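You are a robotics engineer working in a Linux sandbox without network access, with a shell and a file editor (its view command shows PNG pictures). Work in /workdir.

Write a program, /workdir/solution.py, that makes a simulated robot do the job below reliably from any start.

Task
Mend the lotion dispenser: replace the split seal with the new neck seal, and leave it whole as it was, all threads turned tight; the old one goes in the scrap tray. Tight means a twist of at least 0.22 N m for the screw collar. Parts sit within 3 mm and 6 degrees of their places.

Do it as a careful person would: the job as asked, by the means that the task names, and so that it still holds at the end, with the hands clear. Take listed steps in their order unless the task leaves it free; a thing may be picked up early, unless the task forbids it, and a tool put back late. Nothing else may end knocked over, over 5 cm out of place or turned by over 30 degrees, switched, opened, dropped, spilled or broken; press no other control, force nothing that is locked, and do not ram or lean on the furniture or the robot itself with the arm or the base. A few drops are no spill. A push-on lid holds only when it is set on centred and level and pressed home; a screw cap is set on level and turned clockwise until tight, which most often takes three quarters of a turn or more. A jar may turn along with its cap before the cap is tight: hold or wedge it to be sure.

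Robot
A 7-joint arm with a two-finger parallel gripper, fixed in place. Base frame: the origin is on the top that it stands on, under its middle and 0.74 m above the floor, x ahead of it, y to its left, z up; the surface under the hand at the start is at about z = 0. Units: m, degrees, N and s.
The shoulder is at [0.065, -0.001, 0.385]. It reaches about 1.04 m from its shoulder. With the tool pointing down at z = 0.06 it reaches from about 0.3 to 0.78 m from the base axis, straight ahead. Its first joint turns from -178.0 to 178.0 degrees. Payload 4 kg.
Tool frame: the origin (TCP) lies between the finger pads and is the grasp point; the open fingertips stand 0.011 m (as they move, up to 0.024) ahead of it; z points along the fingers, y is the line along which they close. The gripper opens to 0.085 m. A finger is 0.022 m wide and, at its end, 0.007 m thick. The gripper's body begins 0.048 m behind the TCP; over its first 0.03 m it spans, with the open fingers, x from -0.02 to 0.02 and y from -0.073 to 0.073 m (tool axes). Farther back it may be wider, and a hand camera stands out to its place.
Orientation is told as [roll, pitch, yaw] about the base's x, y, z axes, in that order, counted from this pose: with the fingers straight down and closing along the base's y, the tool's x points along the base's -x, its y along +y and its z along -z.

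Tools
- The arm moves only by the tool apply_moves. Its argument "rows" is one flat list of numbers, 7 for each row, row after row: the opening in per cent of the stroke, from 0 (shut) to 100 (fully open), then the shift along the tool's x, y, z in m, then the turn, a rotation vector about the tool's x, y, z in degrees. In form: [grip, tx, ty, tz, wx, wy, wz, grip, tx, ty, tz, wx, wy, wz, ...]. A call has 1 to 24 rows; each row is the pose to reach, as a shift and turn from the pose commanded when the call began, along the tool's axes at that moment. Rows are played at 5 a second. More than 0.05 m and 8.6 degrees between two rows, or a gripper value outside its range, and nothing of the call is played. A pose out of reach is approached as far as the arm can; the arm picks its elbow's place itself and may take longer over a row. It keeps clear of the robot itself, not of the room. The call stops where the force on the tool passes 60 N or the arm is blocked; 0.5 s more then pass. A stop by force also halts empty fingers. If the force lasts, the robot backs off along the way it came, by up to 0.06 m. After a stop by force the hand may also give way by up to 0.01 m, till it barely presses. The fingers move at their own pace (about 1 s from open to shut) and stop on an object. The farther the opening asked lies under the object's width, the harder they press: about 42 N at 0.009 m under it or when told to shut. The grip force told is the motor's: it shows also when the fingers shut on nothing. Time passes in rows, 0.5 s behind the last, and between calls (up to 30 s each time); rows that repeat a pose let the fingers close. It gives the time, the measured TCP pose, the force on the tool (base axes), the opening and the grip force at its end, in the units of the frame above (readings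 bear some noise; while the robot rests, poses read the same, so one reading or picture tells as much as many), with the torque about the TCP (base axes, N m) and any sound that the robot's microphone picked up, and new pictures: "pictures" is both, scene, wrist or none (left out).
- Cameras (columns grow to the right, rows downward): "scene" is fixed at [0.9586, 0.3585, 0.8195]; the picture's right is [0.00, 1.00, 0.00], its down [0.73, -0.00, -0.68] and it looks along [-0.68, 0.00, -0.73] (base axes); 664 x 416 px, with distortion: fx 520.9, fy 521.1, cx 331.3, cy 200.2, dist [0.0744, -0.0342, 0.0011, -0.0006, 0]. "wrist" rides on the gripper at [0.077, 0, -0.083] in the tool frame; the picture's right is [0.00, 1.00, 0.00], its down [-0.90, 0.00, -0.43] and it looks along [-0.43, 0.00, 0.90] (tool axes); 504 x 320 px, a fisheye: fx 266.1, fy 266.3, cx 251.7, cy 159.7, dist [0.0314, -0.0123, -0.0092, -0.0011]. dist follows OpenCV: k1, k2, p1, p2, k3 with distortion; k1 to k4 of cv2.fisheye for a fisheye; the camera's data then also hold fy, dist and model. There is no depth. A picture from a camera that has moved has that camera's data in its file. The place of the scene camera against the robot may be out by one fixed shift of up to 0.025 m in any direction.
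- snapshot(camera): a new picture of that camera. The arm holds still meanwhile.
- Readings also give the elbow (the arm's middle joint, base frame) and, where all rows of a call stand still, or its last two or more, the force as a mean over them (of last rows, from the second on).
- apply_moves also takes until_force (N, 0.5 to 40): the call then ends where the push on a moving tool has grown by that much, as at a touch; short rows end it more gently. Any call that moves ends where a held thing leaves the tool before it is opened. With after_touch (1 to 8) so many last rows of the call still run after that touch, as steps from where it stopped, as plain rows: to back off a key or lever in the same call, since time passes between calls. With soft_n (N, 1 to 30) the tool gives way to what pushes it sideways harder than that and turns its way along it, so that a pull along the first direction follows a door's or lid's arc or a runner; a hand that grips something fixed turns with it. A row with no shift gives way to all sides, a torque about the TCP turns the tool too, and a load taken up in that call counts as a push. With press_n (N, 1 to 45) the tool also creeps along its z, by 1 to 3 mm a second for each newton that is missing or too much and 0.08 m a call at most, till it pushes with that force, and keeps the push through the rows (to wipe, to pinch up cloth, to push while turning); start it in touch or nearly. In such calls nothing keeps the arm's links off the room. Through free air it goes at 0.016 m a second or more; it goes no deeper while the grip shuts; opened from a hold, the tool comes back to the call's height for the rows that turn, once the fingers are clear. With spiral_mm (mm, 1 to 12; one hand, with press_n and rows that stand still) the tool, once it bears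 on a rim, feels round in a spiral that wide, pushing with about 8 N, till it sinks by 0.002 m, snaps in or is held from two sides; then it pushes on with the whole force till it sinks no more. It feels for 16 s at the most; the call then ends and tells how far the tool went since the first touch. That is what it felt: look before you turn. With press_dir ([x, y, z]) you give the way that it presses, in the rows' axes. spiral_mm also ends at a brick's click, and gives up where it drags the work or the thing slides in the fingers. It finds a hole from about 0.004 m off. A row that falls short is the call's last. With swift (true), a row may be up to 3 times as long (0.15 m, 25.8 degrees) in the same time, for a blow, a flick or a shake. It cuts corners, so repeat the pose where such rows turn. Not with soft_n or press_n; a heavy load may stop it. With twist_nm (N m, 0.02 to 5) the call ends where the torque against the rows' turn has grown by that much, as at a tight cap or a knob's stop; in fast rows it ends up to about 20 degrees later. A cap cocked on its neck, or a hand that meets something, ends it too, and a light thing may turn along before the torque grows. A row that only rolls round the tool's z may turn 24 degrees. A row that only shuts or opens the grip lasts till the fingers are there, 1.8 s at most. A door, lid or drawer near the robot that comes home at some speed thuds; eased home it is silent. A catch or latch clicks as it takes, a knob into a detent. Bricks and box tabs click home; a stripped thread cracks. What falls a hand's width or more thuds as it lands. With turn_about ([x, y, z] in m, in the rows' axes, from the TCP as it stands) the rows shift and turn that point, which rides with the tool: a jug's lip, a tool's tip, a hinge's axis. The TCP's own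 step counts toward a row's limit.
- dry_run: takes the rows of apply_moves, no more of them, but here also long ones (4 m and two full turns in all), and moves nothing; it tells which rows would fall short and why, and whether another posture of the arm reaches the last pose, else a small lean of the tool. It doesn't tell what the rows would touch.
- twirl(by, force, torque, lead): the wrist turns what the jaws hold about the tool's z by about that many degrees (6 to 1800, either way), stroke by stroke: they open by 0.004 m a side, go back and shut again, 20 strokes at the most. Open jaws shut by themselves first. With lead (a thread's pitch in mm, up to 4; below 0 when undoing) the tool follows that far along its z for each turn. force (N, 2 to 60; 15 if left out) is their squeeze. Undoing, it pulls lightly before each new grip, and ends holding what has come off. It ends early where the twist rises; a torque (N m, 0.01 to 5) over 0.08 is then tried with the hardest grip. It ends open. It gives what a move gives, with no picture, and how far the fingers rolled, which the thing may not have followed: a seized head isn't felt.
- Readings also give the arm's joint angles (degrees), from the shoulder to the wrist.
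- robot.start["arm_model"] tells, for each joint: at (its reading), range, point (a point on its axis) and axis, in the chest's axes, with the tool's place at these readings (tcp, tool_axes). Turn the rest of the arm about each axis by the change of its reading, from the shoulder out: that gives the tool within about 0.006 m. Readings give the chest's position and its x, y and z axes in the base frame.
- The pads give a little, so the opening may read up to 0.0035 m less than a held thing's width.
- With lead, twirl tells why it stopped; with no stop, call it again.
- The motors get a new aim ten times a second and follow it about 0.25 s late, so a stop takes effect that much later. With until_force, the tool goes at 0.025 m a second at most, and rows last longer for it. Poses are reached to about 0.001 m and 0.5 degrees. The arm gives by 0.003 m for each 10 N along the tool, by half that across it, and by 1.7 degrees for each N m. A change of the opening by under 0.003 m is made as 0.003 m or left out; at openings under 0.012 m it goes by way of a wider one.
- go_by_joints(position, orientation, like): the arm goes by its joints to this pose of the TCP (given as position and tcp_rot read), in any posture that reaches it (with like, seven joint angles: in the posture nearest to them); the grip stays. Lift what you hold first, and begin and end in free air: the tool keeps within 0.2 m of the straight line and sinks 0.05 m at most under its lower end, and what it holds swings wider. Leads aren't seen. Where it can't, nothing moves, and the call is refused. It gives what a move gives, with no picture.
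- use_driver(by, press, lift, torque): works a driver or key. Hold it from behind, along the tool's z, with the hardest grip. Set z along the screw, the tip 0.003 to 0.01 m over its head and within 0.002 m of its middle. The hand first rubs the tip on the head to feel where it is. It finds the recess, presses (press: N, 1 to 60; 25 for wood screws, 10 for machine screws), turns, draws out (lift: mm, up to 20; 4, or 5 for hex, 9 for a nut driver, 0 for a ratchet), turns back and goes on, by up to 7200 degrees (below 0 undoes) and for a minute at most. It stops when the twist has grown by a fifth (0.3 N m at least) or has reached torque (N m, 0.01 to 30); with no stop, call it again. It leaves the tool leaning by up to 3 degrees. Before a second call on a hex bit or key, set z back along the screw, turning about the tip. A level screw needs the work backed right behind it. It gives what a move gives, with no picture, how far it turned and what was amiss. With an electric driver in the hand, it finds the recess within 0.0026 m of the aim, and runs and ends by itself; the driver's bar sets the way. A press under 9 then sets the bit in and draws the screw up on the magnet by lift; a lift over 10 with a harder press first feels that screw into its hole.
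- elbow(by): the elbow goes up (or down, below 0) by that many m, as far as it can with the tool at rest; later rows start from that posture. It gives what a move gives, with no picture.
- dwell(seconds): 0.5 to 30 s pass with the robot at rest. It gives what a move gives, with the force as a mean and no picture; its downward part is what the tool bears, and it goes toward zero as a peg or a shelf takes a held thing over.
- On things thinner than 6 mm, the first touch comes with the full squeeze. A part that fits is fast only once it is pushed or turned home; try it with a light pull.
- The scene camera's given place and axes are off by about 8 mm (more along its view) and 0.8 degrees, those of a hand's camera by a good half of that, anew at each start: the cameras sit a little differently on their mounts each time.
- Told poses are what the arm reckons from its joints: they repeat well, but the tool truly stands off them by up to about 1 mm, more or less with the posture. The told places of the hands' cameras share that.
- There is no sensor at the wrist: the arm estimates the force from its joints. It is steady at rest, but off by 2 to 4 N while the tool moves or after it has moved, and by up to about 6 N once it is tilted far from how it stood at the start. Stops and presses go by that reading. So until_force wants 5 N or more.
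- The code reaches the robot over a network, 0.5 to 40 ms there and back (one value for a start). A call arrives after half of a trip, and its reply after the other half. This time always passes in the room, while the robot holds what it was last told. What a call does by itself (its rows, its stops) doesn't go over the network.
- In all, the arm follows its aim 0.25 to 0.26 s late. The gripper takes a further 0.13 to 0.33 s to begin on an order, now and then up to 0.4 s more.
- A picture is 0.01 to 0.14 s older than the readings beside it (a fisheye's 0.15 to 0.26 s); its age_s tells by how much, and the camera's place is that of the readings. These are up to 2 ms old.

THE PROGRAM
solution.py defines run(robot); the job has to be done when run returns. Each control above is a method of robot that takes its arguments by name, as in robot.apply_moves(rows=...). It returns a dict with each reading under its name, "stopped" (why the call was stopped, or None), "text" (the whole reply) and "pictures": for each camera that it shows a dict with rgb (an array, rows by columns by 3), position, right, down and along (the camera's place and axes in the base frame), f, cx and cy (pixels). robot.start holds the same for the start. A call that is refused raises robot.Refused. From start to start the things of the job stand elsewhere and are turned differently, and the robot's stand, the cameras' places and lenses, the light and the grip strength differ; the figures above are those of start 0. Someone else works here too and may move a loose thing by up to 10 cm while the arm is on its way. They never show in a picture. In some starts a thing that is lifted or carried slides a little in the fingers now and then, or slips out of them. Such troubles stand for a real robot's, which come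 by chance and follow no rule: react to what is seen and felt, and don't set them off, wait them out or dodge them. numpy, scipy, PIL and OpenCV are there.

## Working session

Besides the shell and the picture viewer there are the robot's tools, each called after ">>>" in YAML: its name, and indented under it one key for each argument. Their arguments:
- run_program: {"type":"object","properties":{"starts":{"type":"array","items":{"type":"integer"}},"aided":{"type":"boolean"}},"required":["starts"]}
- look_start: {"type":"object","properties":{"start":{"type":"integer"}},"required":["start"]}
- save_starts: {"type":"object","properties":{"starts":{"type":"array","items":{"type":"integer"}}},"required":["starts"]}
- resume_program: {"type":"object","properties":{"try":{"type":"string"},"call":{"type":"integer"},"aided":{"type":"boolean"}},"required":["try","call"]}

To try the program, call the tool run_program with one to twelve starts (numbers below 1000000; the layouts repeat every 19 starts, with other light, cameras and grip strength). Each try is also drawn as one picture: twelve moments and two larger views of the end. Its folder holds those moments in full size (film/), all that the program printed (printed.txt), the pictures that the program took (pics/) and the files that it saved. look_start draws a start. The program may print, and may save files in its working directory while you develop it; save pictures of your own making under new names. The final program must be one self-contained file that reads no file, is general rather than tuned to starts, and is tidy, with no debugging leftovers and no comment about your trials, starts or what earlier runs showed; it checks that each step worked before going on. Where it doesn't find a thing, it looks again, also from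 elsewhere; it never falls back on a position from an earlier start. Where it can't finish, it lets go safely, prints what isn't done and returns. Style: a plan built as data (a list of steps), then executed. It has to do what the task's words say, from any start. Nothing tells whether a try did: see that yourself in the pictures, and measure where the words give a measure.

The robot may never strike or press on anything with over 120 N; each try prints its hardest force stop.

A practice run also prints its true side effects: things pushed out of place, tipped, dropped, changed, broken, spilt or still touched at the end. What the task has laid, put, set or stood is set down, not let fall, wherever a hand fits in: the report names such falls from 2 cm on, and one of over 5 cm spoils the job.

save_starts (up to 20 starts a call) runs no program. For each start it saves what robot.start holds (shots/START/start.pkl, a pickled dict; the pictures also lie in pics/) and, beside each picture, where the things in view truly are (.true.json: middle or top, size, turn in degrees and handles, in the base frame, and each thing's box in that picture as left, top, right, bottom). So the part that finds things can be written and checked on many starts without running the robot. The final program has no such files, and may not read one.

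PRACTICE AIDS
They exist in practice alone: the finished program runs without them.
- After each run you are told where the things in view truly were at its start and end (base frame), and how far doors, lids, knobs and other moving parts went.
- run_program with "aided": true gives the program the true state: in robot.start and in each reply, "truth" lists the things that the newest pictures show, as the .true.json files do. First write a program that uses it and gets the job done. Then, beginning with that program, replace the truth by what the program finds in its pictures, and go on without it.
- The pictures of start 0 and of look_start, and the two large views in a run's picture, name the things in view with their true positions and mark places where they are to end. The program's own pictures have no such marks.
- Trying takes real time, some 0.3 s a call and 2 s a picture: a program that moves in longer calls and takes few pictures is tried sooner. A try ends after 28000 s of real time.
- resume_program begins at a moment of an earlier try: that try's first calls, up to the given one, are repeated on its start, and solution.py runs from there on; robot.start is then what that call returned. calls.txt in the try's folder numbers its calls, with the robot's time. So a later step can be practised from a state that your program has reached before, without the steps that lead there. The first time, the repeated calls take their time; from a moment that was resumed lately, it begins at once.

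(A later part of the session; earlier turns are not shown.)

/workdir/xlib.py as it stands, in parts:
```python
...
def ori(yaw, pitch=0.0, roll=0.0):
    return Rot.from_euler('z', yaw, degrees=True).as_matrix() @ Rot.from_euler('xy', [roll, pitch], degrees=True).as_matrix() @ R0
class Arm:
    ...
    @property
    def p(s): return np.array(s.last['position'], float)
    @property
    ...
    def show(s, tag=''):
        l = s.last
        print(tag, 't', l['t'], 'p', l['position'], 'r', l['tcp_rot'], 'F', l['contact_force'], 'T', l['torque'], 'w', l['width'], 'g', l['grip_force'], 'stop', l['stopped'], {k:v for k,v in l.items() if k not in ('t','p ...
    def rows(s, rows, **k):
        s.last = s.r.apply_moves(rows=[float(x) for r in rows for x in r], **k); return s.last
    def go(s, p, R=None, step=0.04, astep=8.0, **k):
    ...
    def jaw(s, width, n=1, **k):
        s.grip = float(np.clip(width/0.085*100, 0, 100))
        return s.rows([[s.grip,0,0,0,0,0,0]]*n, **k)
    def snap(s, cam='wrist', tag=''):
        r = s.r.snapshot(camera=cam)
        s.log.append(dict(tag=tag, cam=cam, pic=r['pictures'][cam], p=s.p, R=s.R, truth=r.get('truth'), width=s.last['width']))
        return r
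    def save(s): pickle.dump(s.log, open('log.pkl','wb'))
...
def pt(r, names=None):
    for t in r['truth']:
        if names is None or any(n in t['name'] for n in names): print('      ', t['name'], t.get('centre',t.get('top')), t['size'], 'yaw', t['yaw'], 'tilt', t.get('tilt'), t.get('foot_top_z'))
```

View /workdir/v/m.png

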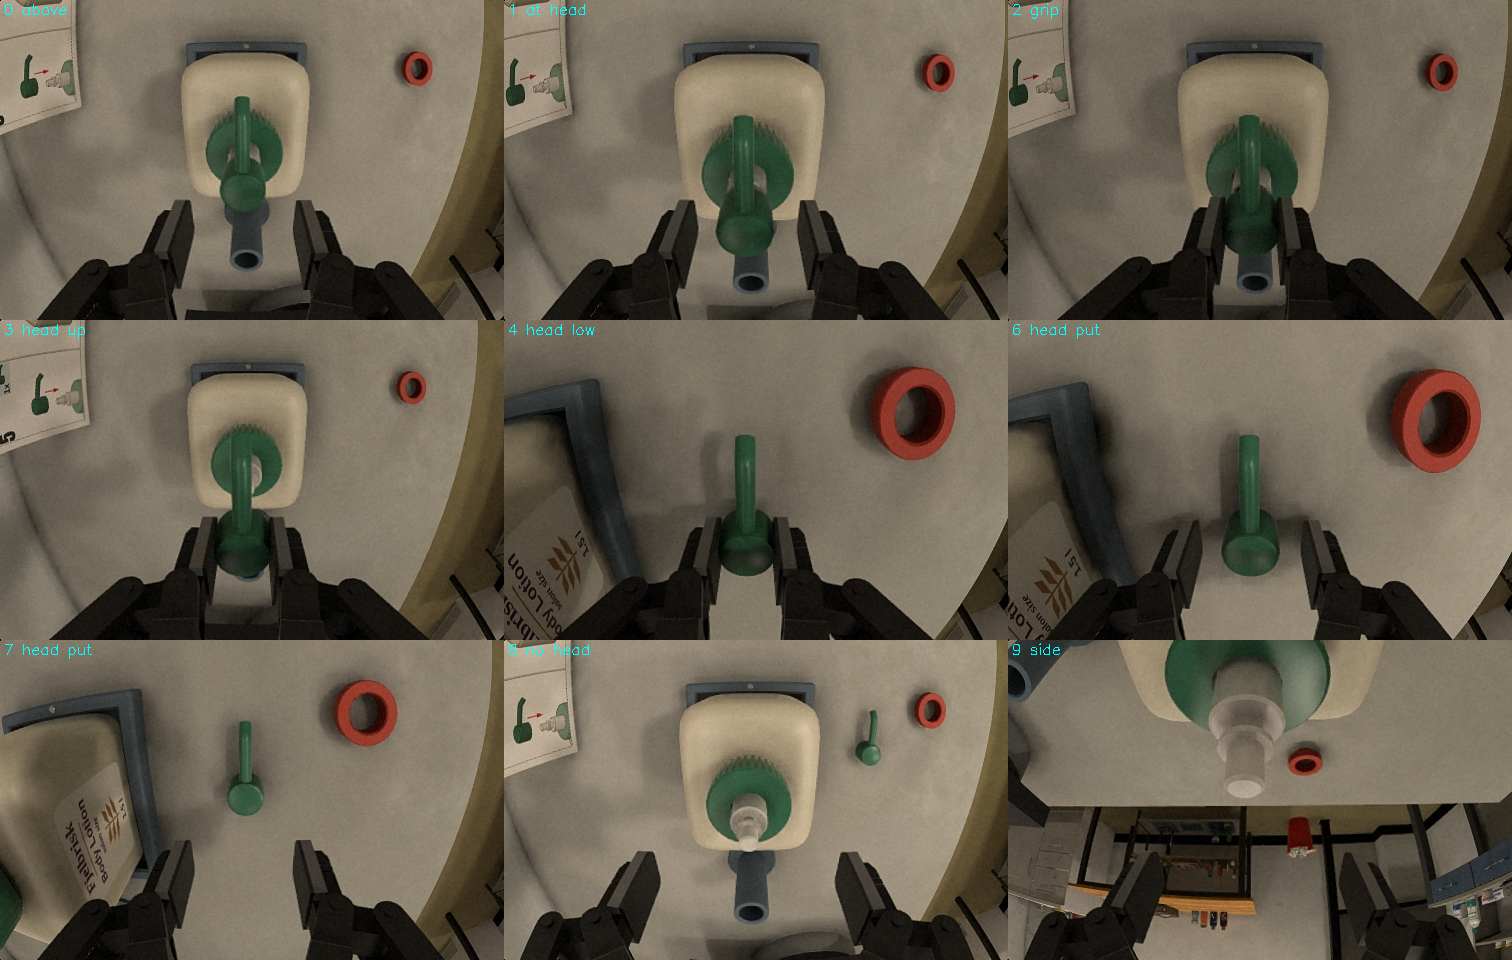

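```bash
cd /workdir; cat > x3.py <<'EOF'
def run(robot):
    a = Arm(robot)
    c = np.array([0.45,0.11]); yaw = 0
    u = np.array([np.cos(np.radians(yaw)), np.sin(np.radians(yaw)), 0]); v=np.array([-u[1],u[0],0])
    Y = yaw-180
    P = lambda z, du=0, dv=0: np.array([c[0],c[1],z])+du*u+dv*v
    a.jaw(0.075)
    a.go(P(0.22), ori(Y-140)); a.show('turned'); print(a.last['joint angles'])
    a.go(P(0.150), ori(Y-140), step=0.02); a.go(P(0.150), ori(Y-140)); a.show('at collar'); a.snap(tag='at collar')
    a.jaw(0.0,3); a.show('gripped'); a.snap(tag='grip')
    for i in range(14):
        a.rows([[0,0,0,0,0,0,-10],[0,0,0,0,0,0,-20]], pictures='scene'); a.show('turn'); pt(a.last,['collar'])
    print(a.last['joint angles'])
    a.snap(tag='turned')
    a.save()
EOF
cat xlib.py x3.py > solution.py
```

```text
(no output)
```

>>> resume_program:
  try: "runs/003_start4"
  call: 35
  aided: true

```text
start 4: the program ran to its end; ended at 60 s after 22 calls; force stops 0; side effects: lp collar is still touched; picture: runs/004_start4/film.png
truly, at the start (base frame, m): neck seal middle [0.511, -0.112, 0.008], turned 65.0 degrees; lotion pump middle [0.45, 0.11, 0.12], turned 0.0 degrees; screw collar middle [0.45, 0.11, 0.135], turned 0.0 degrees; pump head middle [0.47, 0.11, 0.189], turned 0.0 degrees; scrap top [0.715, 0.196, 0.004], turned 30.0 degrees; bulk lotion bottle middle [0.45, 0.11, 0.069], turned 0.0 degrees
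truly, at the end (base frame, m): neck seal middle [0.511, -0.112, 0.008], turned 65.0 degrees; lotion pump middle [0.451, 0.11, 0.12], turned 0.0 degrees; screw collar middle [0.45, 0.11, 0.138], turned -80.0 degrees; pump head middle [0.47, -0.03, 0.011], turned 0.0 degrees; scrap top [0.715, 0.196, 0.004], turned 30.0 degrees; bulk lotion bottle middle [0.45, 0.11, 0.069], turned 0.0 degrees; scrap tray middle [0.715, 0.196, 0.011], turned 30.0 degrees; dispenser leaflet middle [0.673, 0.423, 0.133], turned -3.0 degrees
 [0.4501, 0.1098, 0.1514] r [0.1, 0.1, 120.2] F [-1.1, -0.1, 0.4] T [-0.13, 0.05, -0.12] w 0.0555 g 38.9 stop None {}
       screw collar [0.45, 0.11, 0.136] [0.056, 0.056, 0.028] yaw 80.0 tilt 0 [0.122, 0.15]
turn t 51.8 p [0.4502, 0.11, 0.1514] r [0.1, 0.1, 140.1] F [0.4, -0.3, 1.9] T [-0.16, 0.3, -0.1] w 0.0555 g 39.1 stop None {}
       screw collar [0.45, 0.11, 0.136] [0.056, 0.056, 0.028] yaw 100.0 tilt 0 [0.122, 0.15]
turn t 52.7 p [0.4502, 0.11, 0.1516] r [0.1, 0.1, 160.1] F [-2.3, -1.3, 4.7] T [0.02, -0.05, -0.13] w 0.0555 g 39.4 stop None {}
       screw collar [0.45, 0.11, 0.136] [0.056, 0.056, 0.028] yaw 120.0 tilt 0 [0.122, 0.151]
turn t 53.6 p [0.4502, 0.11, 0.1518] r [0.1, 0.1, 179.9] F [-3.0, -0.2, 4.0] T [-0.17, -0.27, -0.01] w 0.0555 g 38.8 stop None {}
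       screw collar [0.45, 0.11, 0.136] [0.056, 0.056, 0.028] yaw 140.0 tilt 0 [0.122, 0.151]
turn t 54.5 p [0.4502, 0.11, 0.1519] r [0.1, 0.1, -160.0] F [-1.9, -0.5, 3.8] T [-0.19, -0.05, -0.14] w 0.0555 g 39.4 stop None {}
       screw collar [0.45, 0.11, 0.137] [0.056, 0.056, 0.028] yaw 160.0 tilt 0 [0.122, 0.151]
turn t 55.4 p [0.4503, 0.1101, 0.152] r [0.1, 0.1, -139.8] F [-1.9, -1.3, 4.0] T [-0.09, 0.0, -0.07] w 0.0555 g 38.9 stop None {}
       screw collar [0.45, 0.11, 0.137] [0.056, 0.056, 0.028] yaw -180.0 tilt 0 [0.123, 0.151]
turn t 56.3 p [0.4503, 0.1101, 0.1522] r [0.1, 0.1, -119.7] F [-2.4, -1.2, 3.5] T [0.01, -0.02, -0.15] w 0.0555 g 38.5 stop None {}
       screw collar [0.45, 0.11, 0.137] [0.056, 0.056, 0.028] yaw -160.0 tilt 0 [0.123, 0.151]
turn t 57.2 p [0.4503, 0.1101, 0.1523] r [0.1, 0.1, -99.9] F [-0.6, -0.5, 3.8] T [-0.2, 0.21, -0.06] w 0.0555 g 38.8 stop None {}
       screw collar [0.45, 0.11, 0.137] [0.056, 0.056, 0.028] yaw -140.0 tilt 0 [0.123, 0.151]
turn t 58.2 p [0.4503, 0.1101, 0.1525] r [0.1, 0.0, -80.0] F [-0.9, -0.6, 3.3] T [-0.19, 0.18, -0.13] w 0.0555 g 38.6 stop None {}
       screw collar [0.45, 0.11, 0.137] [0.056, 0.056, 0.028] yaw -120.0 tilt 0 [0.123, 0.152]
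turn t 59.1 p [0.4501, 0.1101, 0.1528] r [0.1, 0.0, -59.7] F [-2.6, -0.3, 6.6] T [-0.22, -0.02, -0.18] w 0.0555 g 38.9 stop None {}
       screw collar [0.45, 0.11, 0.137] [0.056, 0.056, 0.028] yaw -100.0 tilt 0 [0.123, 0.152]
turn t 60.0 p [0.4501, 0.1101, 0.1529] r [0.0, 0.0, -40.0] F [-2.2, -1.7, 5.2] T [0.07, 0.09, -0.07] w 0.0555 g 38.7 stop None {}
       screw collar [0.45, 0.11, 0.138] [0.056, 0.056, 0.028] yaw -80.0 tilt 0 [0.123, 0.152]
[-9.9, 41.5, -37.5, 112.5, 39.4, 39.4, 87.7]
```

```bash
cd /workdir; cat $(ls -d runs/* | tail -1)/printed.txt | cut -c1-220
```

```text
turned t 43.0 p [0.4492, 0.1103, 0.2196] r [0.0, -0.1, 39.7] F [0.4, 0.7, -1.4] T [-0.2, 0.07, -0.06] w 0.0753 g 0.1 stop None {}
[47.6, 32.4, 46.0, 111.5, -30.8, 49.0, -125.4]
at collar t 45.2 p [0.4502, 0.1098, 0.1503] r [0.0, 0.0, 40.0] F [1.9, 0.1, -2.3] T [-0.28, 0.22, -0.06] w 0.0753 g 0.1 stop None {}
gripped t 47.1 p [0.45, 0.11, 0.1505] r [0.1, 0.0, 40.0] F [1.1, -0.1, 1.0] T [-0.25, 0.23, -0.05] w 0.0555 g 38.9 stop None {'mean force': [1.5, 0.06, -0.66]}
turn t 48.0 p [0.4501, 0.1097, 0.1509] r [0.1, 0.0, 59.9] F [-0.5, 0.5, 1.2] T [-0.16, 0.02, -0.23] w 0.0555 g 39.1 stop None {}
       screw collar [0.45, 0.11, 0.135] [0.056, 0.056, 0.028] yaw 20.0 tilt 0 [0.121, 0.15]
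turn t 48.9 p [0.4501, 0.1098, 0.151] r [0.1, 0.0, 80.1] F [-0.7, -0.2, 1.2] T [-0.05, -0.03, -0.15] w 0.0555 g 39.1 stop None {}
       screw collar [0.45, 0.11, 0.136] [0.056, 0.056, 0.028] yaw 40.0 tilt 0 [0.121, 0.15]
turn t 50.0 p [0.4501, 0.1098, 0.1512] r [0.1, 0.0, 100.3] F [-2.1, 1.1, 2.5] T [-0.3, -0.12, -0.08] w 0.0555 g 39.0 stop None {}
       screw collar [0.45, 0.11, 0.136] [0.056, 0.056, 0.028] yaw 60.0 tilt 0 [0.122, 0.15]
turn t 50.9 p [0.4501, 0.1098, 0.1514] r [0.1, 0.1, 120.2] F [-1.1, -0.1, 0.4] T [-0.13, 0.05, -0.12] w 0.0555 g 38.9 stop None {}
       screw collar [0.45, 0.11, 0.136] [0.056, 0.056, 0.028] yaw 80.0 tilt 0 [0.122, 0.15]
turn t 51.8 p [0.4502, 0.11, 0.1514] r [0.1, 0.1, 140.1] F [0.4, -0.3, 1.9] T [-0.16, 0.3, -0.1] w 0.0555 g 39.1 stop None {}
       screw collar [0.45, 0.11, 0.136] [0.056, 0.056, 0.028] yaw 100.0 tilt 0 [0.122, 0.15]
turn t 52.7 p [0.4502, 0.11, 0.1516] r [0.1, 0.1, 160.1] F [-2.3, -1.3, 4.7] T [0.02, -0.05, -0.13] w 0.0555 g 39.4 stop None {}
       screw collar [0.45, 0.11, 0.136] [0.056, 0.056, 0.028] yaw 120.0 tilt 0 [0.122, 0.151]
turn t 53.6 p [0.4502, 0.11, 0.1518] r [0.1, 0.1, 179.9] F [-3.0, -0.2, 4.0] T [-0.17, -0.27, -0.01] w 0.0555 g 38.8 stop None {}
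       screw collar [0.45, 0.11, 0.136] [0.056, 0.056, 0.028] yaw 140.0 tilt 0 [0.122, 0.151]
turn t 54.5 p [0.4502, 0.11, 0.1519] r [0.1, 0.1, -160.0] F [-1.9, -0.5, 3.8] T [-0.19, -0.05, -0.14] w 0.0555 g 39.4 stop None {}
       screw collar [0.45, 0.11, 0.137] [0.056, 0.056, 0.028] yaw 160.0 tilt 0 [0.122, 0.151]
turn t 55.4 p [0.4503, 0.1101, 0.152] r [0.1, 0.1, -139.8] F [-1.9, -1.3, 4.0] T [-0.09, 0.0, -0.07] w 0.0555 g 38.9 stop None {}
       screw collar [0.45, 0.11, 0.137] [0.056, 0.056, 0.028] yaw -180.0 tilt 0 [0.123, 0.151]
turn t 56.3 p [0.4503, 0.1101, 0.1522] r [0.1, 0.1, -119.7] F [-2.4, -1.2, 3.5] T [0.01, -0.02, -0.15] w 0.0555 g 38.5 stop None {}
       screw collar [0.45, 0.11, 0.137] [0.056, 0.056, 0.028] yaw -160.0 tilt 0 [0.123, 0.151]
turn t 57.2 p [0.4503, 0.1101, 0.1523] r [0.1, 0.1, -99.9] F [-0.6, -0.5, 3.8] T [-0.2, 0.21, -0.06] w 0.0555 g 38.8 stop None {}
       screw collar [0.45, 0.11, 0.137] [0.056, 0.056, 0.028] yaw -140.0 tilt 0 [0.123, 0.151]
turn t 58.2 p [0.4503, 0.1101, 0.1525] r [0.1, 0.0, -80.0] F [-0.9, -0.6, 3.3] T [-0.19, 0.18, -0.13] w 0.0555 g 38.6 stop None {}
       screw collar [0.45, 0.11, 0.137] [0.056, 0.056, 0.028] yaw -120.0 tilt 0 [0.123, 0.152]
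turn t 59.1 p [0.4501, 0.1101, 0.1528] r [0.1, 0.0, -59.7] F [-2.6, -0.3, 6.6] T [-0.22, -0.02, -0.18] w 0.0555 g 38.9 stop None {}
       screw collar [0.45, 0.11, 0.137] [0.056, 0.056, 0.028] yaw -100.0 tilt 0 [0.123, 0.152]
turn t 60.0 p [0.4501, 0.1101, 0.1529] r [0.0, 0.0, -40.0] F [-2.2, -1.7, 5.2] T [0.07, 0.09, -0.07] w 0.0555 g 38.7 stop None {}
       screw collar [0.45, 0.11, 0.138] [0.056, 0.056, 0.028] yaw -80.0 tilt 0 [0.123, 0.152]
[-9.9, 41.5, -37.5, 112.5, 39.4, 39.4, 87.7]
```

```bash
cd /workdir; tail -1 runs/004_start4/calls.txt; cat > x4.py <<'EOF'
def run(robot):
    a = Arm(robot)
    c = np.array([0.45,0.11]); yaw = 0
    u = np.array([np.cos(np.radians(yaw)), np.sin(np.radians(yaw)), 0]); v=np.array([-u[1],u[0],0])
    Y = yaw-180
    P = lambda z, du=0, dv=0: np.array([c[0],c[1],z])+du*u+dv*v
    z = 0.153
    for k in range(2):
        a.jaw(0.068)
        a.rows([[a.grip,0,0,0,0,0,20*i] for i in range(1,12 if k==0 else 10)])
        a.go(P(z), ori(Y-80)); a.jaw(0,2); a.show('grip')
        a.rows([[0,0,0,-0.0012,0,0,0]]*3); a.show('pull')
        for i in range(6):
            a.rows([[0,0,0,-0.000125,0,0,-15]]+[[0,0,0,-0.00025,0,0,-30]]*3, pictures='scene' if i%2 else 'none'); a.show('turn')
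            if i%2: pt(a.last,['collar'])
        z = a.p[2]
    a.rows([[0,0,0,-0.002,0,0,0]]*3); a.show('pull')
    a.rows([[0,0,0,-0.002,0,0,0]]*3); a.show('pull')
    pt(a.snap(tag='turned'),['collar','bottle','pump'])
    a.save()
EOF
cat xlib.py x4.py > solution.py
```

```text
57 60.0 s snapshot
```

>>> resume_program:
  try: "runs/004_start4"
  call: 57
  aided: true

```text
start 4: the program ran to its end; ended at 94 s after 25 calls; force stops 0; side effects: lp collar is still touched; picture: runs/005_start4/film.png
truly, at the start (base frame, m): neck seal middle [0.511, -0.112, 0.008], turned 65.0 degrees; lotion pump middle [0.45, 0.11, 0.12], turned 0.0 degrees; screw collar middle [0.45, 0.11, 0.135], turned 0.0 degrees; pump head middle [0.47, 0.11, 0.189], turned 0.0 degrees; scrap top [0.715, 0.196, 0.004], turned 30.0 degrees; bulk lotion bottle middle [0.45, 0.11, 0.069], turned 0.0 degrees
truly, at the end (base frame, m): neck seal middle [0.511, -0.112, 0.008], turned 65.0 degrees; lotion pump middle [0.45, 0.109, 0.12], turned 1.0 degrees; screw collar middle [0.45, 0.109, 0.141], turned -80.0 degrees; pump head middle [0.47, -0.03, 0.011], turned 0.0 degrees; scrap top [0.715, 0.196, 0.004], turned 30.0 degrees; bulk lotion bottle middle [0.449, 0.109, 0.069], turned 1.0 degrees; scrap tray middle [0.715, 0.196, 0.011], turned 30.0 degrees; dispenser leaflet middle [0.673, 0.423, 0.133], turned -3.0 degrees
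9.8] F [0.3, -0.5, -3.5] T [0.08, -0.03, -0.06] w 0.0561 g 38.7 stop None {'mean force': [0.76, -0.58, -3.61]}
       screw collar [0.45, 0.111, 0.139] [0.056, 0.056, 0.028] yaw 100.0 tilt 0 [0.125, 0.153]
grip t 82.8 p [0.4497, 0.1094, 0.1545] r [0.2, 0.1, 100.3] F [0.5, 0.2, 0.0] T [-0.1, 0.01, 0.04] w 0.0561 g 39.4 stop None {'mean force': [0.72, 0.39, -0.14]}
pull t 83.9 p [0.4497, 0.1094, 0.1545] r [0.2, 0.1, 100.3] F [0.8, 0.1, -3.2] T [-0.09, -0.01, 0.05] w 0.0561 g 39.1 stop None {'mean force': [1.03, 0.16, -2.82]}
turn t 85.2 p [0.4504, 0.1095, 0.1548] r [0.2, 0.4, 130.1] F [3.8, 0.2, -4.1] T [-0.02, 0.13, -0.04] w 0.0561 g 38.3 stop None {'mean force': [3.43, 0.08, -4.12]}
turn t 86.5 p [0.4506, 0.1099, 0.155] r [0.2, 0.3, 160.4] F [2.2, 2.0, -4.9] T [-0.17, -0.13, -0.12] w 0.0561 g 38.8 stop None {'mean force': [2.3, 2.03, -4.77]}
       screw collar [0.449, 0.111, 0.14] [0.056, 0.056, 0.028] yaw 160.0 tilt 0 [0.125, 0.154]
turn t 87.8 p [0.4507, 0.1107, 0.1552] r [0.3, 0.3, -169.6] F [2.2, 0.9, -6.7] T [0.04, -0.19, -0.11] w 0.0561 g 38.9 stop None {'mean force': [2.04, 1.01, -6.12]}
turn t 89.1 p [0.4503, 0.111, 0.1554] r [0.3, 0.0, -139.6] F [1.1, 4.7, -4.5] T [-0.15, -0.08, -0.04] w 0.0561 g 38.4 stop None {'mean force': [0.93, 4.48, -4.36]}
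       screw collar [0.449, 0.11, 0.14] [0.056, 0.056, 0.028] yaw -140.0 tilt 0 [0.126, 0.154]
turn t 90.5 p [0.4497, 0.1111, 0.1557] r [0.4, 0.1, -109.5] F [1.2, 3.9, -3.1] T [-0.15, -0.12, -0.14] w 0.0561 g 38.0 stop None {'mean force': [1.21, 3.76, -3.37]}
turn t 91.8 p [0.449, 0.1106, 0.156] r [0.3, -0.1, -79.6] F [-2.0, 3.3, -3.8] T [-0.18, -0.25, -0.1] w 0.0561 g 38.5 stop None {'mean force': [-1.92, 2.78, -4.08]}
       screw collar [0.449, 0.109, 0.141] [0.056, 0.056, 0.028] yaw -80.0 tilt 0 [0.126, 0.155]
pull t 92.9 p [0.449, 0.1106, 0.156] r [0.3, 0.0, -79.6] F [-1.0, 3.2, -6.2] T [-0.16, -0.23, -0.08] w 0.0561 g 39.0 stop None {'mean force': [-1.14, 3.26, -6.21]}
pull t 94.0 p [0.4492, 0.1101, 0.1562] r [0.3, 0.1, -79.7] F [-0.1, 3.0, -11.3] T [-0.02, -0.21, -0.03] w 0.0561 g 38.3 stop None {'mean force': [-0.04, 3.12, -10.88]}
       lotion pump [0.45, 0.109, 0.12] [0.043, 0.043, 0.141] yaw 1.0 tilt 0 [0.049, 0.19]
       screw collar [0.45, 0.109, 0.141] [0.056, 0.056, 0.028] yaw -80.0 tilt 0 [0.126, 0.155]
       pump head [0.47, -0.03, 0.011] [0.065, 0.026, 0.022] yaw 0.0 tilt 0 [0.0, 0.022]
       bulk lotion bottle [0.449, 0.109, 0.069] [0.13, 0.11, 0.128] yaw 1.0 tilt 0 [0.005, 0.133]
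```

```bash
cd /workdir; cat $(ls -d runs/* | tail -1)/printed.txt | cut -c1-220 | head -14
```

```text
grip t 67.3 p [0.45, 0.1105, 0.1529] r [-0.1, -0.3, 100.2] F [2.4, 2.3, -1.1] T [-0.08, 0.14, 0.0] w 0.0561 g 38.6 stop None {'mean force': [2.21, 1.32, -1.28]}
pull t 68.4 p [0.45, 0.1105, 0.1529] r [-0.1, -0.3, 100.2] F [3.2, 2.4, -3.7] T [-0.04, 0.15, 0.01] w 0.0561 g 38.6 stop None {'mean force': [2.94, 2.39, -3.71]}
turn t 69.7 p [0.4496, 0.1104, 0.1532] r [0.0, -0.1, 130.3] F [1.9, 1.0, -3.2] T [-0.28, 0.04, -0.05] w 0.0561 g 38.5 stop None {'mean force': [1.95, 1.09, -2.93]}
turn t 71.0 p [0.4494, 0.1099, 0.1536] r [0.0, -0.1, 160.3] F [1.1, 1.5, -3.5] T [-0.42, 0.18, -0.01] w 0.0561 g 38.2 stop None {'mean force': [0.94, 1.29, -3.23]}
       screw collar [0.45, 0.11, 0.138] [0.056, 0.056, 0.028] yaw -20.0 tilt 0 [0.124, 0.152]
turn t 72.3 p [0.4494, 0.1096, 0.1539] r [0.0, -0.1, -169.7] F [-0.3, 0.1, -4.7] T [-0.11, -0.05, -0.04] w 0.0561 g 37.9 stop None {'mean force': [-0.31, 0.2, -4.81]}
turn t 73.6 p [0.4495, 0.1094, 0.1541] r [0.0, -0.1, -139.5] F [-0.2, -1.3, -3.6] T [-0.25, 0.1, -0.02] w 0.0561 g 38.3 stop None {'mean force': [0.03, -1.13, -3.67]}
       screw collar [0.45, 0.11, 0.139] [0.056, 0.056, 0.028] yaw 41.0 tilt 0 [0.124, 0.153]
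turn t 74.9 p [0.4499, 0.1095, 0.1543] r [0.0, -0.1, -109.7] F [1.1, -0.5, -4.2] T [-0.22, 0.23, -0.06] w 0.0561 g 38.3 stop None {'mean force': [0.78, -1.05, -4.21]}
turn t 76.2 p [0.4497, 0.11, 0.1545] r [0.0, -0.1, -79.8] F [0.3, -0.5, -3.5] T [0.08, -0.03, -0.06] w 0.0561 g 38.7 stop None {'mean force': [0.76, -0.58, -3.61]}
       screw collar [0.45, 0.111, 0.139] [0.056, 0.056, 0.028] yaw 100.0 tilt 0 [0.125, 0.153]
grip t 82.8 p [0.4497, 0.1094, 0.1545] r [0.2, 0.1, 100.3] F [0.5, 0.2, 0.0] T [-0.1, 0.01, 0.04] w 0.0561 g 39.4 stop None {'mean force': [0.72, 0.39, -0.14]}
pull t 83.9 p [0.4497, 0.1094, 0.1545] r [0.2, 0.1, 100.3] F [0.8, 0.1, -3.2] T [-0.09, -0.01, 0.05] w 0.0561 g 39.1 stop None {'mean force': [1.03, 0.16, -2.82]}
turn t 85.2 p [0.4504, 0.1095, 0.1548] r [0.2, 0.4, 130.1] F [3.8, 0.2, -4.1] T [-0.02, 0.13, -0.04] w 0.0561 g 38.3 stop None {'mean force': [3.43, 0.08, -4.12]}
```

```bash
cd /workdir; tail -1 runs/005_start4/calls.txt; cat > x5.py <<'EOF'
def run(robot):
    a = Arm(robot)
    c = np.array([0.45,0.11]); yaw = 0
    u = np.array([np.cos(np.radians(yaw)), np.sin(np.radians(yaw)), 0]); v=np.array([-u[1],u[0],0])
    Y = yaw-180
    P = lambda z, du=0, dv=0: np.array([c[0],c[1],z])+du*u+dv*v
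    z = 0.156
    a.rows([[0,0,0,0.004,0,0,0]]*2)
    for k in range(3):
        a.jaw(0.068)
        a.rows([[a.grip,0,0,0,0,0,20*i] for i in range(1,10)])
        a.go(P(z), ori(Y-80)); a.jaw(0,2); a.show('grip')
        a.rows([[0,0,0,-0.0016,0,0,0]]*3); a.show('pull')
        for i in range(6):
            z0=a.p[2]
            a.rows([[0,0,0,-0.000125,0,0,-15]]+[[0,0,0,-0.00025,0,0,-30]]*3); a.show('turn')
        z = a.p[2]
        a.rows([[0,0,0,-0.002,0,0,0]]*3); a.show('pull')
        pt(a.snap(tag='turned'),['collar','bottle','pump'])
        if a.p[2]-z>0.0012 and a.last['mean force'][2]>-4: break
        a.rows([[0,0,0,0.002,0,0,0]]*2)
    a.save()
EOF
cat xlib.py x5.py > solution.py
```

```text
82 94.0 s snapshot
```

>>> resume_program:
  try: "runs/005_start4"
  call: 83
  aided: true

```text
refused: call: 1 to 82 in that try
```

>>> resume_program:
  try: "runs/005_start4"
  call: 81
  aided: true

```text
start 4: the program ran to its end; ended at 111 s after 14 calls; force stops 0; side effects: lp collar is still touched; picture: runs/006_start4/film.png
truly, at the start (base frame, m): neck seal middle [0.511, -0.112, 0.008], turned 65.0 degrees; lotion pump middle [0.45, 0.11, 0.12], turned 0.0 degrees; screw collar middle [0.45, 0.11, 0.135], turned 0.0 degrees; pump head middle [0.47, 0.11, 0.189], turned 0.0 degrees; scrap top [0.715, 0.196, 0.004], turned 30.0 degrees; bulk lotion bottle middle [0.45, 0.11, 0.069], turned 0.0 degrees
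truly, at the end (base frame, m): neck seal middle [0.511, -0.112, 0.008], turned 65.0 degrees; lotion pump middle [0.45, 0.11, 0.12], turned 1.0 degrees; screw collar middle [0.449, 0.11, 0.145], turned 100.0 degrees; pump head middle [0.47, -0.03, 0.011], turned 0.0 degrees; scrap top [0.715, 0.196, 0.004], turned 30.0 degrees; bulk lotion bottle middle [0.45, 0.11, 0.069], turned 1.0 degrees; scrap tray middle [0.715, 0.196, 0.011], turned 30.0 degrees; dispenser leaflet middle [0.673, 0.423, 0.133], turned -3.0 degrees
grip t 101.4 p [0.4494, 0.11, 0.156] r [-0.1, 0.2, 100.4] F [1.9, 2.1, 0.6] T [-0.05, 0.12, -0.08] w 0.0561 g 38.6 stop None {'mean force': [1.87, 1.11, 0.62]}
pull t 102.5 p [0.4494, 0.11, 0.156] r [-0.1, 0.2, 100.4] F [2.6, 2.4, -2.1] T [-0.06, 0.11, -0.09] w 0.0561 g 38.3 stop None {'mean force': [2.55, 2.33, -1.92]}
turn t 103.8 p [0.449, 0.1098, 0.1562] r [0.1, 0.2, 130.6] F [0.8, 1.3, -4.0] T [-0.22, 0.06, -0.02] w 0.0561 g 38.5 stop None {'mean force': [1.2, 2.09, -3.35]}
turn t 105.1 p [0.4487, 0.1095, 0.1565] r [0.0, 0.0, 160.4] F [1.8, 0.3, -4.5] T [-0.08, 0.18, -0.05] w 0.0561 g 38.1 stop None {'mean force': [1.42, 0.26, -4.19]}
turn t 106.4 p [0.4492, 0.1092, 0.1581] r [0.2, 0.0, -169.7] F [-0.8, -0.6, -2.3] T [-0.16, -0.04, -0.1] w 0.0561 g 38.1 stop None {'mean force': [-0.81, -1.04, -2.32]}
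turn t 107.7 p [0.4493, 0.1089, 0.1583] r [0.0, -0.3, -139.7] F [0.7, -2.6, -0.6] T [-0.07, 0.18, -0.05] w 0.0561 g 38.1 stop None {'mean force': [0.65, -2.22, -0.67]}
turn t 109.0 p [0.4496, 0.1087, 0.1584] r [0.1, -0.3, -109.9] F [0.1, -3.5, -1.4] T [0.05, 0.14, -0.1] w 0.0561 g 38.4 stop None {'mean force': [-0.01, -3.64, -1.49]}
turn t 110.3 p [0.4494, 0.1096, 0.1589] r [-0.2, -0.2, -79.7] F [0.3, -1.0, -1.6] T [-0.15, 0.08, 0.07] w 0.0561 g 38.9 stop None {'mean force': [0.74, -1.68, -1.17]}
pull t 111.4 p [0.4496, 0.1094, 0.1602] r [-0.2, -0.2, -79.8] F [0.5, 0.2, -1.7] T [-0.19, 0.17, 0.01] w 0.0561 g 38.7 stop None {'mean force': [0.62, -0.01, -1.68]}
       lotion pump [0.45, 0.11, 0.12] [0.043, 0.043, 0.141] yaw 1.0 tilt 0 [0.049, 0.19]
       screw collar [0.449, 0.11, 0.145] [0.056, 0.056, 0.028] yaw 100.0 tilt 0 [0.13, 0.159]
       pump head [0.47, -0.03, 0.011] [0.065, 0.026, 0.022] yaw 0.0 tilt 0 [0.0, 0.022]
       bulk lotion bottle [0.45, 0.11, 0.069] [0.13, 0.11, 0.128] yaw 1.0 tilt 0 [0.005, 0.133]
```

```bash
cd /workdir; cat $(ls -d runs/* | tail -1)/printed.txt | cut -c1-220 | sed 's/stop None//' | head -16; tail -1 $(ls -d runs/* | tail -1)/calls.txt
```

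```text
grip t 101.4 p [0.4494, 0.11, 0.156] r [-0.1, 0.2, 100.4] F [1.9, 2.1, 0.6] T [-0.05, 0.12, -0.08] w 0.0561 g 38.6  {'mean force': [1.87, 1.11, 0.62]}
pull t 102.5 p [0.4494, 0.11, 0.156] r [-0.1, 0.2, 100.4] F [2.6, 2.4, -2.1] T [-0.06, 0.11, -0.09] w 0.0561 g 38.3  {'mean force': [2.55, 2.33, -1.92]}
turn t 103.8 p [0.449, 0.1098, 0.1562] r [0.1, 0.2, 130.6] F [0.8, 1.3, -4.0] T [-0.22, 0.06, -0.02] w 0.0561 g 38.5  {'mean force': [1.2, 2.09, -3.35]}
turn t 105.1 p [0.4487, 0.1095, 0.1565] r [0.0, 0.0, 160.4] F [1.8, 0.3, -4.5] T [-0.08, 0.18, -0.05] w 0.0561 g 38.1  {'mean force': [1.42, 0.26, -4.19]}
turn t 106.4 p [0.4492, 0.1092, 0.1581] r [0.2, 0.0, -169.7] F [-0.8, -0.6, -2.3] T [-0.16, -0.04, -0.1] w 0.0561 g 38.1  {'mean force': [-0.81, -1.04, -2.32]}
turn t 107.7 p [0.4493, 0.1089, 0.1583] r [0.0, -0.3, -139.7] F [0.7, -2.6, -0.6] T [-0.07, 0.18, -0.05] w 0.0561 g 38.1  {'mean force': [0.65, -2.22, -0.67]}
turn t 109.0 p [0.4496, 0.1087, 0.1584] r [0.1, -0.3, -109.9] F [0.1, -3.5, -1.4] T [0.05, 0.14, -0.1] w 0.0561 g 38.4  {'mean force': [-0.01, -3.64, -1.49]}
turn t 110.3 p [0.4494, 0.1096, 0.1589] r [-0.2, -0.2, -79.7] F [0.3, -1.0, -1.6] T [-0.15, 0.08, 0.07] w 0.0561 g 38.9  {'mean force': [0.74, -1.68, -1.17]}
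pull t 111.4 p [0.4496, 0.1094, 0.1602] r [-0.2, -0.2, -79.8] F [0.5, 0.2, -1.7] T [-0.19, 0.17, 0.01] w 0.0561 g 38.7  {'mean force': [0.62, -0.01, -1.68]}
       lotion pump [0.45, 0.11, 0.12] [0.043, 0.043, 0.141] yaw 1.0 tilt 0 [0.049, 0.19]
       screw collar [0.449, 0.11, 0.145] [0.056, 0.056, 0.028] yaw 100.0 tilt 0 [0.13, 0.159]
       pump head [0.47, -0.03, 0.011] [0.065, 0.026, 0.022] yaw 0.0 tilt 0 [0.0, 0.022]
       bulk lotion bottle [0.45, 0.11, 0.069] [0.13, 0.11, 0.128] yaw 1.0 tilt 0 [0.005, 0.133]
95 111.4 s snapshot
```

```bash
cd /workdir; cat > x6.py <<'EOF'
def run(robot):
    a = Arm(robot); a.grip=0
    c = np.array([0.45,0.11]); yaw = 0
    u = np.array([np.cos(np.radians(yaw)), np.sin(np.radians(yaw)), 0]); v=np.array([-u[1],u[0],0])
    Y = yaw-180
    P = lambda z, du=0, dv=0: np.array([c[0],c[1],z])+du*u+dv*v
    a.go(P(0.24), ori(Y+100), step=0.008); a.show('up'); pt(a.snap(tag='collar up'),['collar','pump'])
    a.go(P(0.24,-0.09,-0.14), ori(Y)); a.snap(tag='held'); a.go(P(0.04,-0.09,-0.14), ori(Y)); a.snap(tag='low')
    a.go(P(0.015,-0.09,-0.14), ori(Y), step=0.004, until_force=6); a.show('down')
    a.jaw(0.075); a.go(P(0.09,-0.09,-0.14), ori(Y)); pt(a.snap(tag='put'),['collar'])
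    a.go(P(0.24,-0.09,-0.14), ori(Y)); a.jaw(0.085)
    a.go(P(0.22), ori(Y)); pt(a.snap(tag='pump'),['pump','seal']); a.snap('scene')
    a.go(P(0.18), ori(Y)); a.snap(tag='pump18')
    a.go(P(0.22), ori(Y)); 
    a.go(P(0.15,0.09), ori(Y,-40)); a.snap(tag='side'); a.show()
    a.go(P(0.22,0.09), ori(Y)); 
    a.go(P(0.22), ori(Y)); 
    a.save()
EOF
cat xlib.py x6.py > solution.py
```

```text
(no output)
```

>>> resume_program:
  try: "runs/006_start4"
  call: 95
  aided: true

```text
start 4: the program ran to its end; ended at 134 s after 22 calls; force stops 0; side effects: none; picture: runs/007_start4/film.png
truly, at the start (base frame, m): neck seal middle [0.511, -0.112, 0.008], turned 65.0 degrees; lotion pump middle [0.45, 0.11, 0.12], turned 0.0 degrees; screw collar middle [0.45, 0.11, 0.135], turned 0.0 degrees; pump head middle [0.47, 0.11, 0.189], turned 0.0 degrees; scrap top [0.715, 0.196, 0.004], turned 30.0 degrees; bulk lotion bottle middle [0.45, 0.11, 0.069], turned 0.0 degrees
truly, at the end (base frame, m): neck seal middle [0.511, -0.112, 0.008], turned 65.0 degrees; lotion pump middle [0.45, 0.11, 0.12], turned 1.0 degrees; screw collar middle [0.361, -0.03, 0.014], turned 0.0 degrees; pump head middle [0.47, -0.03, 0.011], turned 0.0 degrees; split seal middle [0.45, 0.11, 0.135], turned 1.0 degrees; scrap top [0.715, 0.196, 0.004], turned 30.0 degrees; bulk lotion bottle middle [0.45, 0.11, 0.069], turned 1.0 degrees; scrap tray middle [0.715, 0.196, 0.011], turned 30.0 degrees; dispenser leaflet middle [0.673, 0.423, 0.133], turned -3.0 degrees
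up t 114.0 p [0.4501, 0.1098, 0.2405] r [0.0, 0.3, -79.8] F [-0.2, -0.9, -2.4] T [-0.07, -0.07, -0.02] w 0.0561 g 38.3 stop None {}
       lotion pump [0.45, 0.11, 0.12] [0.043, 0.043, 0.141] yaw 1.0 tilt 0 [0.049, 0.19]
       screw collar [0.45, 0.111, 0.225] [0.056, 0.056, 0.028] yaw 100.0 tilt 0 [0.211, 0.24]
       pump head [0.47, -0.03, 0.011] [0.065, 0.026, 0.022] yaw 0.0 tilt 0 [0.0, 0.022]
down t 121.0 p [0.3602, -0.0301, 0.0296] r [0.0, 0.0, 179.9] F [-0.2, 0.4, 0.9] T [-0.2, -0.04, 0.03] w 0.0561 g 38.7 stop stopped in row 5: the force on the tool changed by as much as was asked; the commanded pose now lies on the row's line, as far along as the tool got {'stopped in row 5': "the force on the tool changed by as much as was asked; the commanded pose now lies on the row's line, as far along as the tool got"}
       screw collar [0.361, -0.03, 0.014] [0.056, 0.056, 0.028] yaw 0.0 tilt 0 [0.0, 0.029]
       neck seal [0.511, -0.112, 0.008] [0.045, 0.045, 0.016] yaw 65.0 tilt 0 [0.0, 0.016]
       lotion pump [0.45, 0.11, 0.12] [0.043, 0.043, 0.141] yaw 1.0 tilt 0 [0.049, 0.19]
       pump head [0.47, -0.03, 0.011] [0.065, 0.026, 0.022] yaw 0.0 tilt 0 [0.0, 0.022]
       split seal [0.45, 0.11, 0.135] [0.045, 0.045, 0.016] yaw 1.0 tilt 0 [0.127, 0.143]
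 t 130.9 p [0.54, 0.1101, 0.1499] r [0.2, -40.0, 179.8] F [-1.6, 0.3, -0.8] T [-0.09, -0.22, -0.17] w 0.0849 g 0.1 stop None {}
```

```bash
cd /workdir; R=$(ls -d runs/* | tail -1); tail -1 $R/calls.txt; python3 mont.py $R 3 1.0 0,1,3,4,6,7
```

```text
117 133.7 s apply_moves
```

View /workdir/v/m.png

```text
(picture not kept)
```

```bash
cd /workdir; ls; ls runs; cat > cam.py <<'EOF'
import numpy as np, cv2
def project(pic, P):
    P=np.asarray(P,float); d=P-pic['position']
    x,y,z=d@pic['right'],d@pic['down'],d@pic['along']
    k=pic['dist']
    if pic['model']=='fisheye':
        r=np.hypot(x,y); th=np.arctan2(r,z); t2=th*th
        s=th*(1+t2*(k[0]+t2*(k[1]+t2*(k[2]+t2*k[3]))))/np.maximum(r,1e-12)
        a,b=x*s,y*s
    else:
        x,y=x/z,y/z; r2=x*x+y*y; s=1+r2*(k[0]+r2*(k[1]+r2*k[4]))
        a=x*s+2*k[2]*x*y+k[3]*(r2+2*x*x); b=y*s+k[2]*(r2+2*y*y)+2*k[3]*x*y
    return np.stack([pic['cx']+pic['f']*a,pic['cy']+pic['fy']*b],-1)
def rays(pic, uv):
    uv=np.asarray(uv,float).reshape(-1,1,2); K=np.array([[pic['f'],0,pic['cx']],[0,pic['fy'],pic['cy']],[0,0,1]])
    f=cv2.fisheye.undistortPoints if pic['model']=='fisheye' else cv2.undistortPoints
    n=f(uv,K,np.array(pic['dist'],float)).reshape(-1,2)
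    d=n[:,:1]*pic['right']+n[:,1:]*pic['down']+pic['along']
    return d/np.linalg.norm(d,axis=1,keepdims=True)
def on_plane(pic, uv, z):
    d=rays(pic,uv); return pic['position']+d*((z-pic['position'][2])/d[:,2])[:,None]
def rectify(pic, origin, ex, ey, w, h, res):
    xs=np.arange(-w/2,w/2,res); ys=np.arange(h/2,-h/2,-res)
    P=np.array(origin)+xs[None,:,None]*np.array(ex)+ys[:,None,None]*np.array(ey)
    uv=project(pic,P).astype(np.float32)
    return cv2.remap(pic['rgb'][:,:,::-1],uv[...,0],uv[...,1],cv2.INTER_CUBIC)
def grid(im,w,h,res,x0=0,y0=0,step=0.01):
    im=im.copy()
    for x in np.arange(np.ceil((x0-w/2)/step)*step,x0+w/2,step):
        c=int(round((x-x0+w/2)/res)); im[::4,min(c,im.shape[1]-1)]=(255,255,0); cv2.putText(im,f'{x*1000:.0f}',(c+1,10),0,0.33,(0,255,255),1)
    for y in np.arange(np.ceil((y0-h/2)/step)*step,y0+h/2,step):
        r=int(round((y0+h/2-y)/res)); im[min(r,im.shape[0]-1),::4]=(255,255,0); cv2.putText(im,f'{y*1000:.0f}',(1,r-1),0,0.33,(0,255,255),1)
    return im
EOF
python3 -c "
from cam import *
import pickle
from mont import montage
L=pickle.load(open('runs/007_start4/log.pkl','rb'))
a=grid(rectify(L[7]['pic'],[0.45,0.11,0.15],[0,1,0],[0,0,1],0.08,0.11,0.0002),0.08,0.11,0.0002,0,0.15)
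L2=pickle.load(open('runs/002_start4/log.pkl','rb'))
b=grid(rectify(L2[7]['pic'],[0.30,0.11,0.0],[1,0,0],[0,1,0],0.1,0.11,0.0002),0.1,0.11,0.0002,0.3,0.11)
c=grid(rectify(L2[7]['pic'],[0.30,0.11,0.095],[1,0,0],[0,1,0],0.08,0.11,0.0002),0.08,0.11,0.0002,0.3,0.11)
cv2.imwrite('v/m.png',np.hstack([a[:550],b[:550],c[:550]]))
"
```

```text
mont.py
pics
runs
shots
solution.py
start0
v
x1.py
x2.py
x3.py
x4.py
x5.py
x6.py
xlib.py
002_start4
003_start4
004_start4
005_start4
006_start4
007_start4
```

View /workdir/v/m.png

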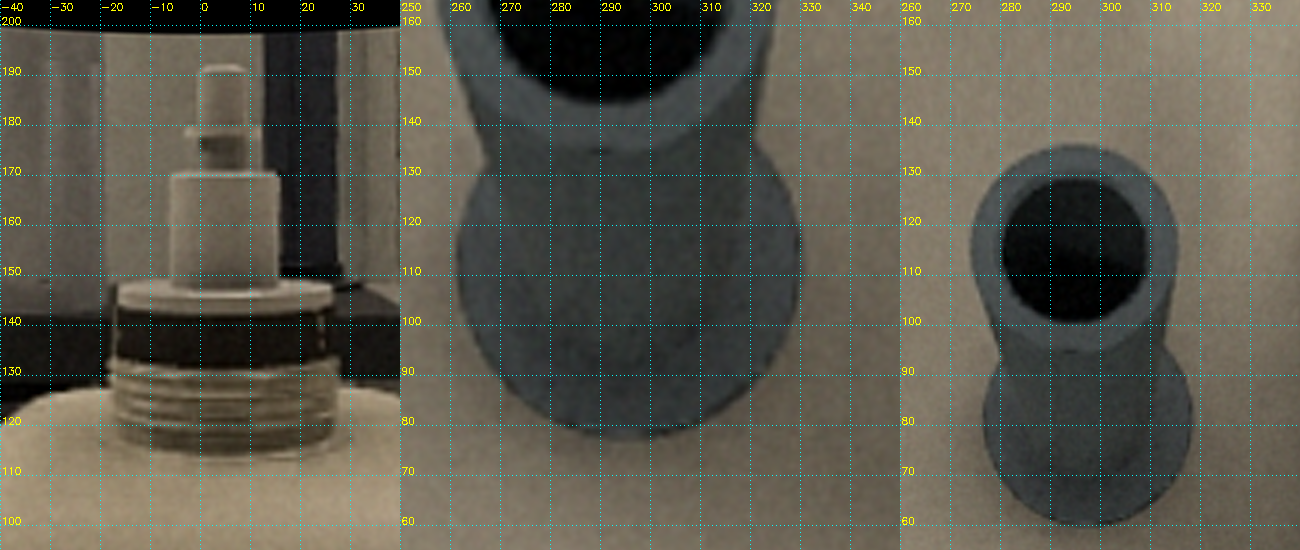

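```bash
cd /workdir; cat > x7.py <<'EOF'
def run(robot):
    a = Arm(robot)
    c = np.array([0.45,0.11]); yaw = 0
    u = np.array([np.cos(np.radians(yaw)), np.sin(np.radians(yaw)), 0]); v=np.array([-u[1],u[0],0])
    Y = yaw-180
    P = lambda z, du=0, dv=0: np.array([c[0],c[1],z])+du*u+dv*v
    a.jaw(0.05); a.go(P(0.174), ori(Y)); a.go(P(0.174), ori(Y)); a.jaw(0,2); a.show('grip'); a.snap(tag='grip')
    for i in range(4): a.rows([[0,0,0,-0.003,0,0,0]]*2); a.show('pull')
    a.go(P(0.30), ori(Y), step=0.015); a.show('up'); pt(a.snap(tag='pump up'),['pump','seal']); a.snap('scene')
    a.go(P(0.30,-0.15), ori(Y)); a.go(P(0.25,-0.15), ori(Y)); a.snap(tag='over stand'); print(a.last['joint angles'])
    a.go(P(0.11,-0.15), ori(Y), step=0.006, until_force=6); a.show('in'); pt(a.snap(tag='in'),['pump'])
    a.jaw(0.05); pt(a.snap(tag='open'),['pump'])
    a.go(P(0.22,-0.15), ori(Y)); a.jaw(0.085); a.snap(tag='in stand')
    a.go(P(0.22), ori(Y)); a.go(P(0.18), ori(Y)); pt(a.snap(tag='seal'),['seal'])
    a.go(P(0.157), ori(Y)); a.snap(tag='seal low')
    a.save()
EOF
cat xlib.py x7.py > solution.py
```

```text
(no output)
```

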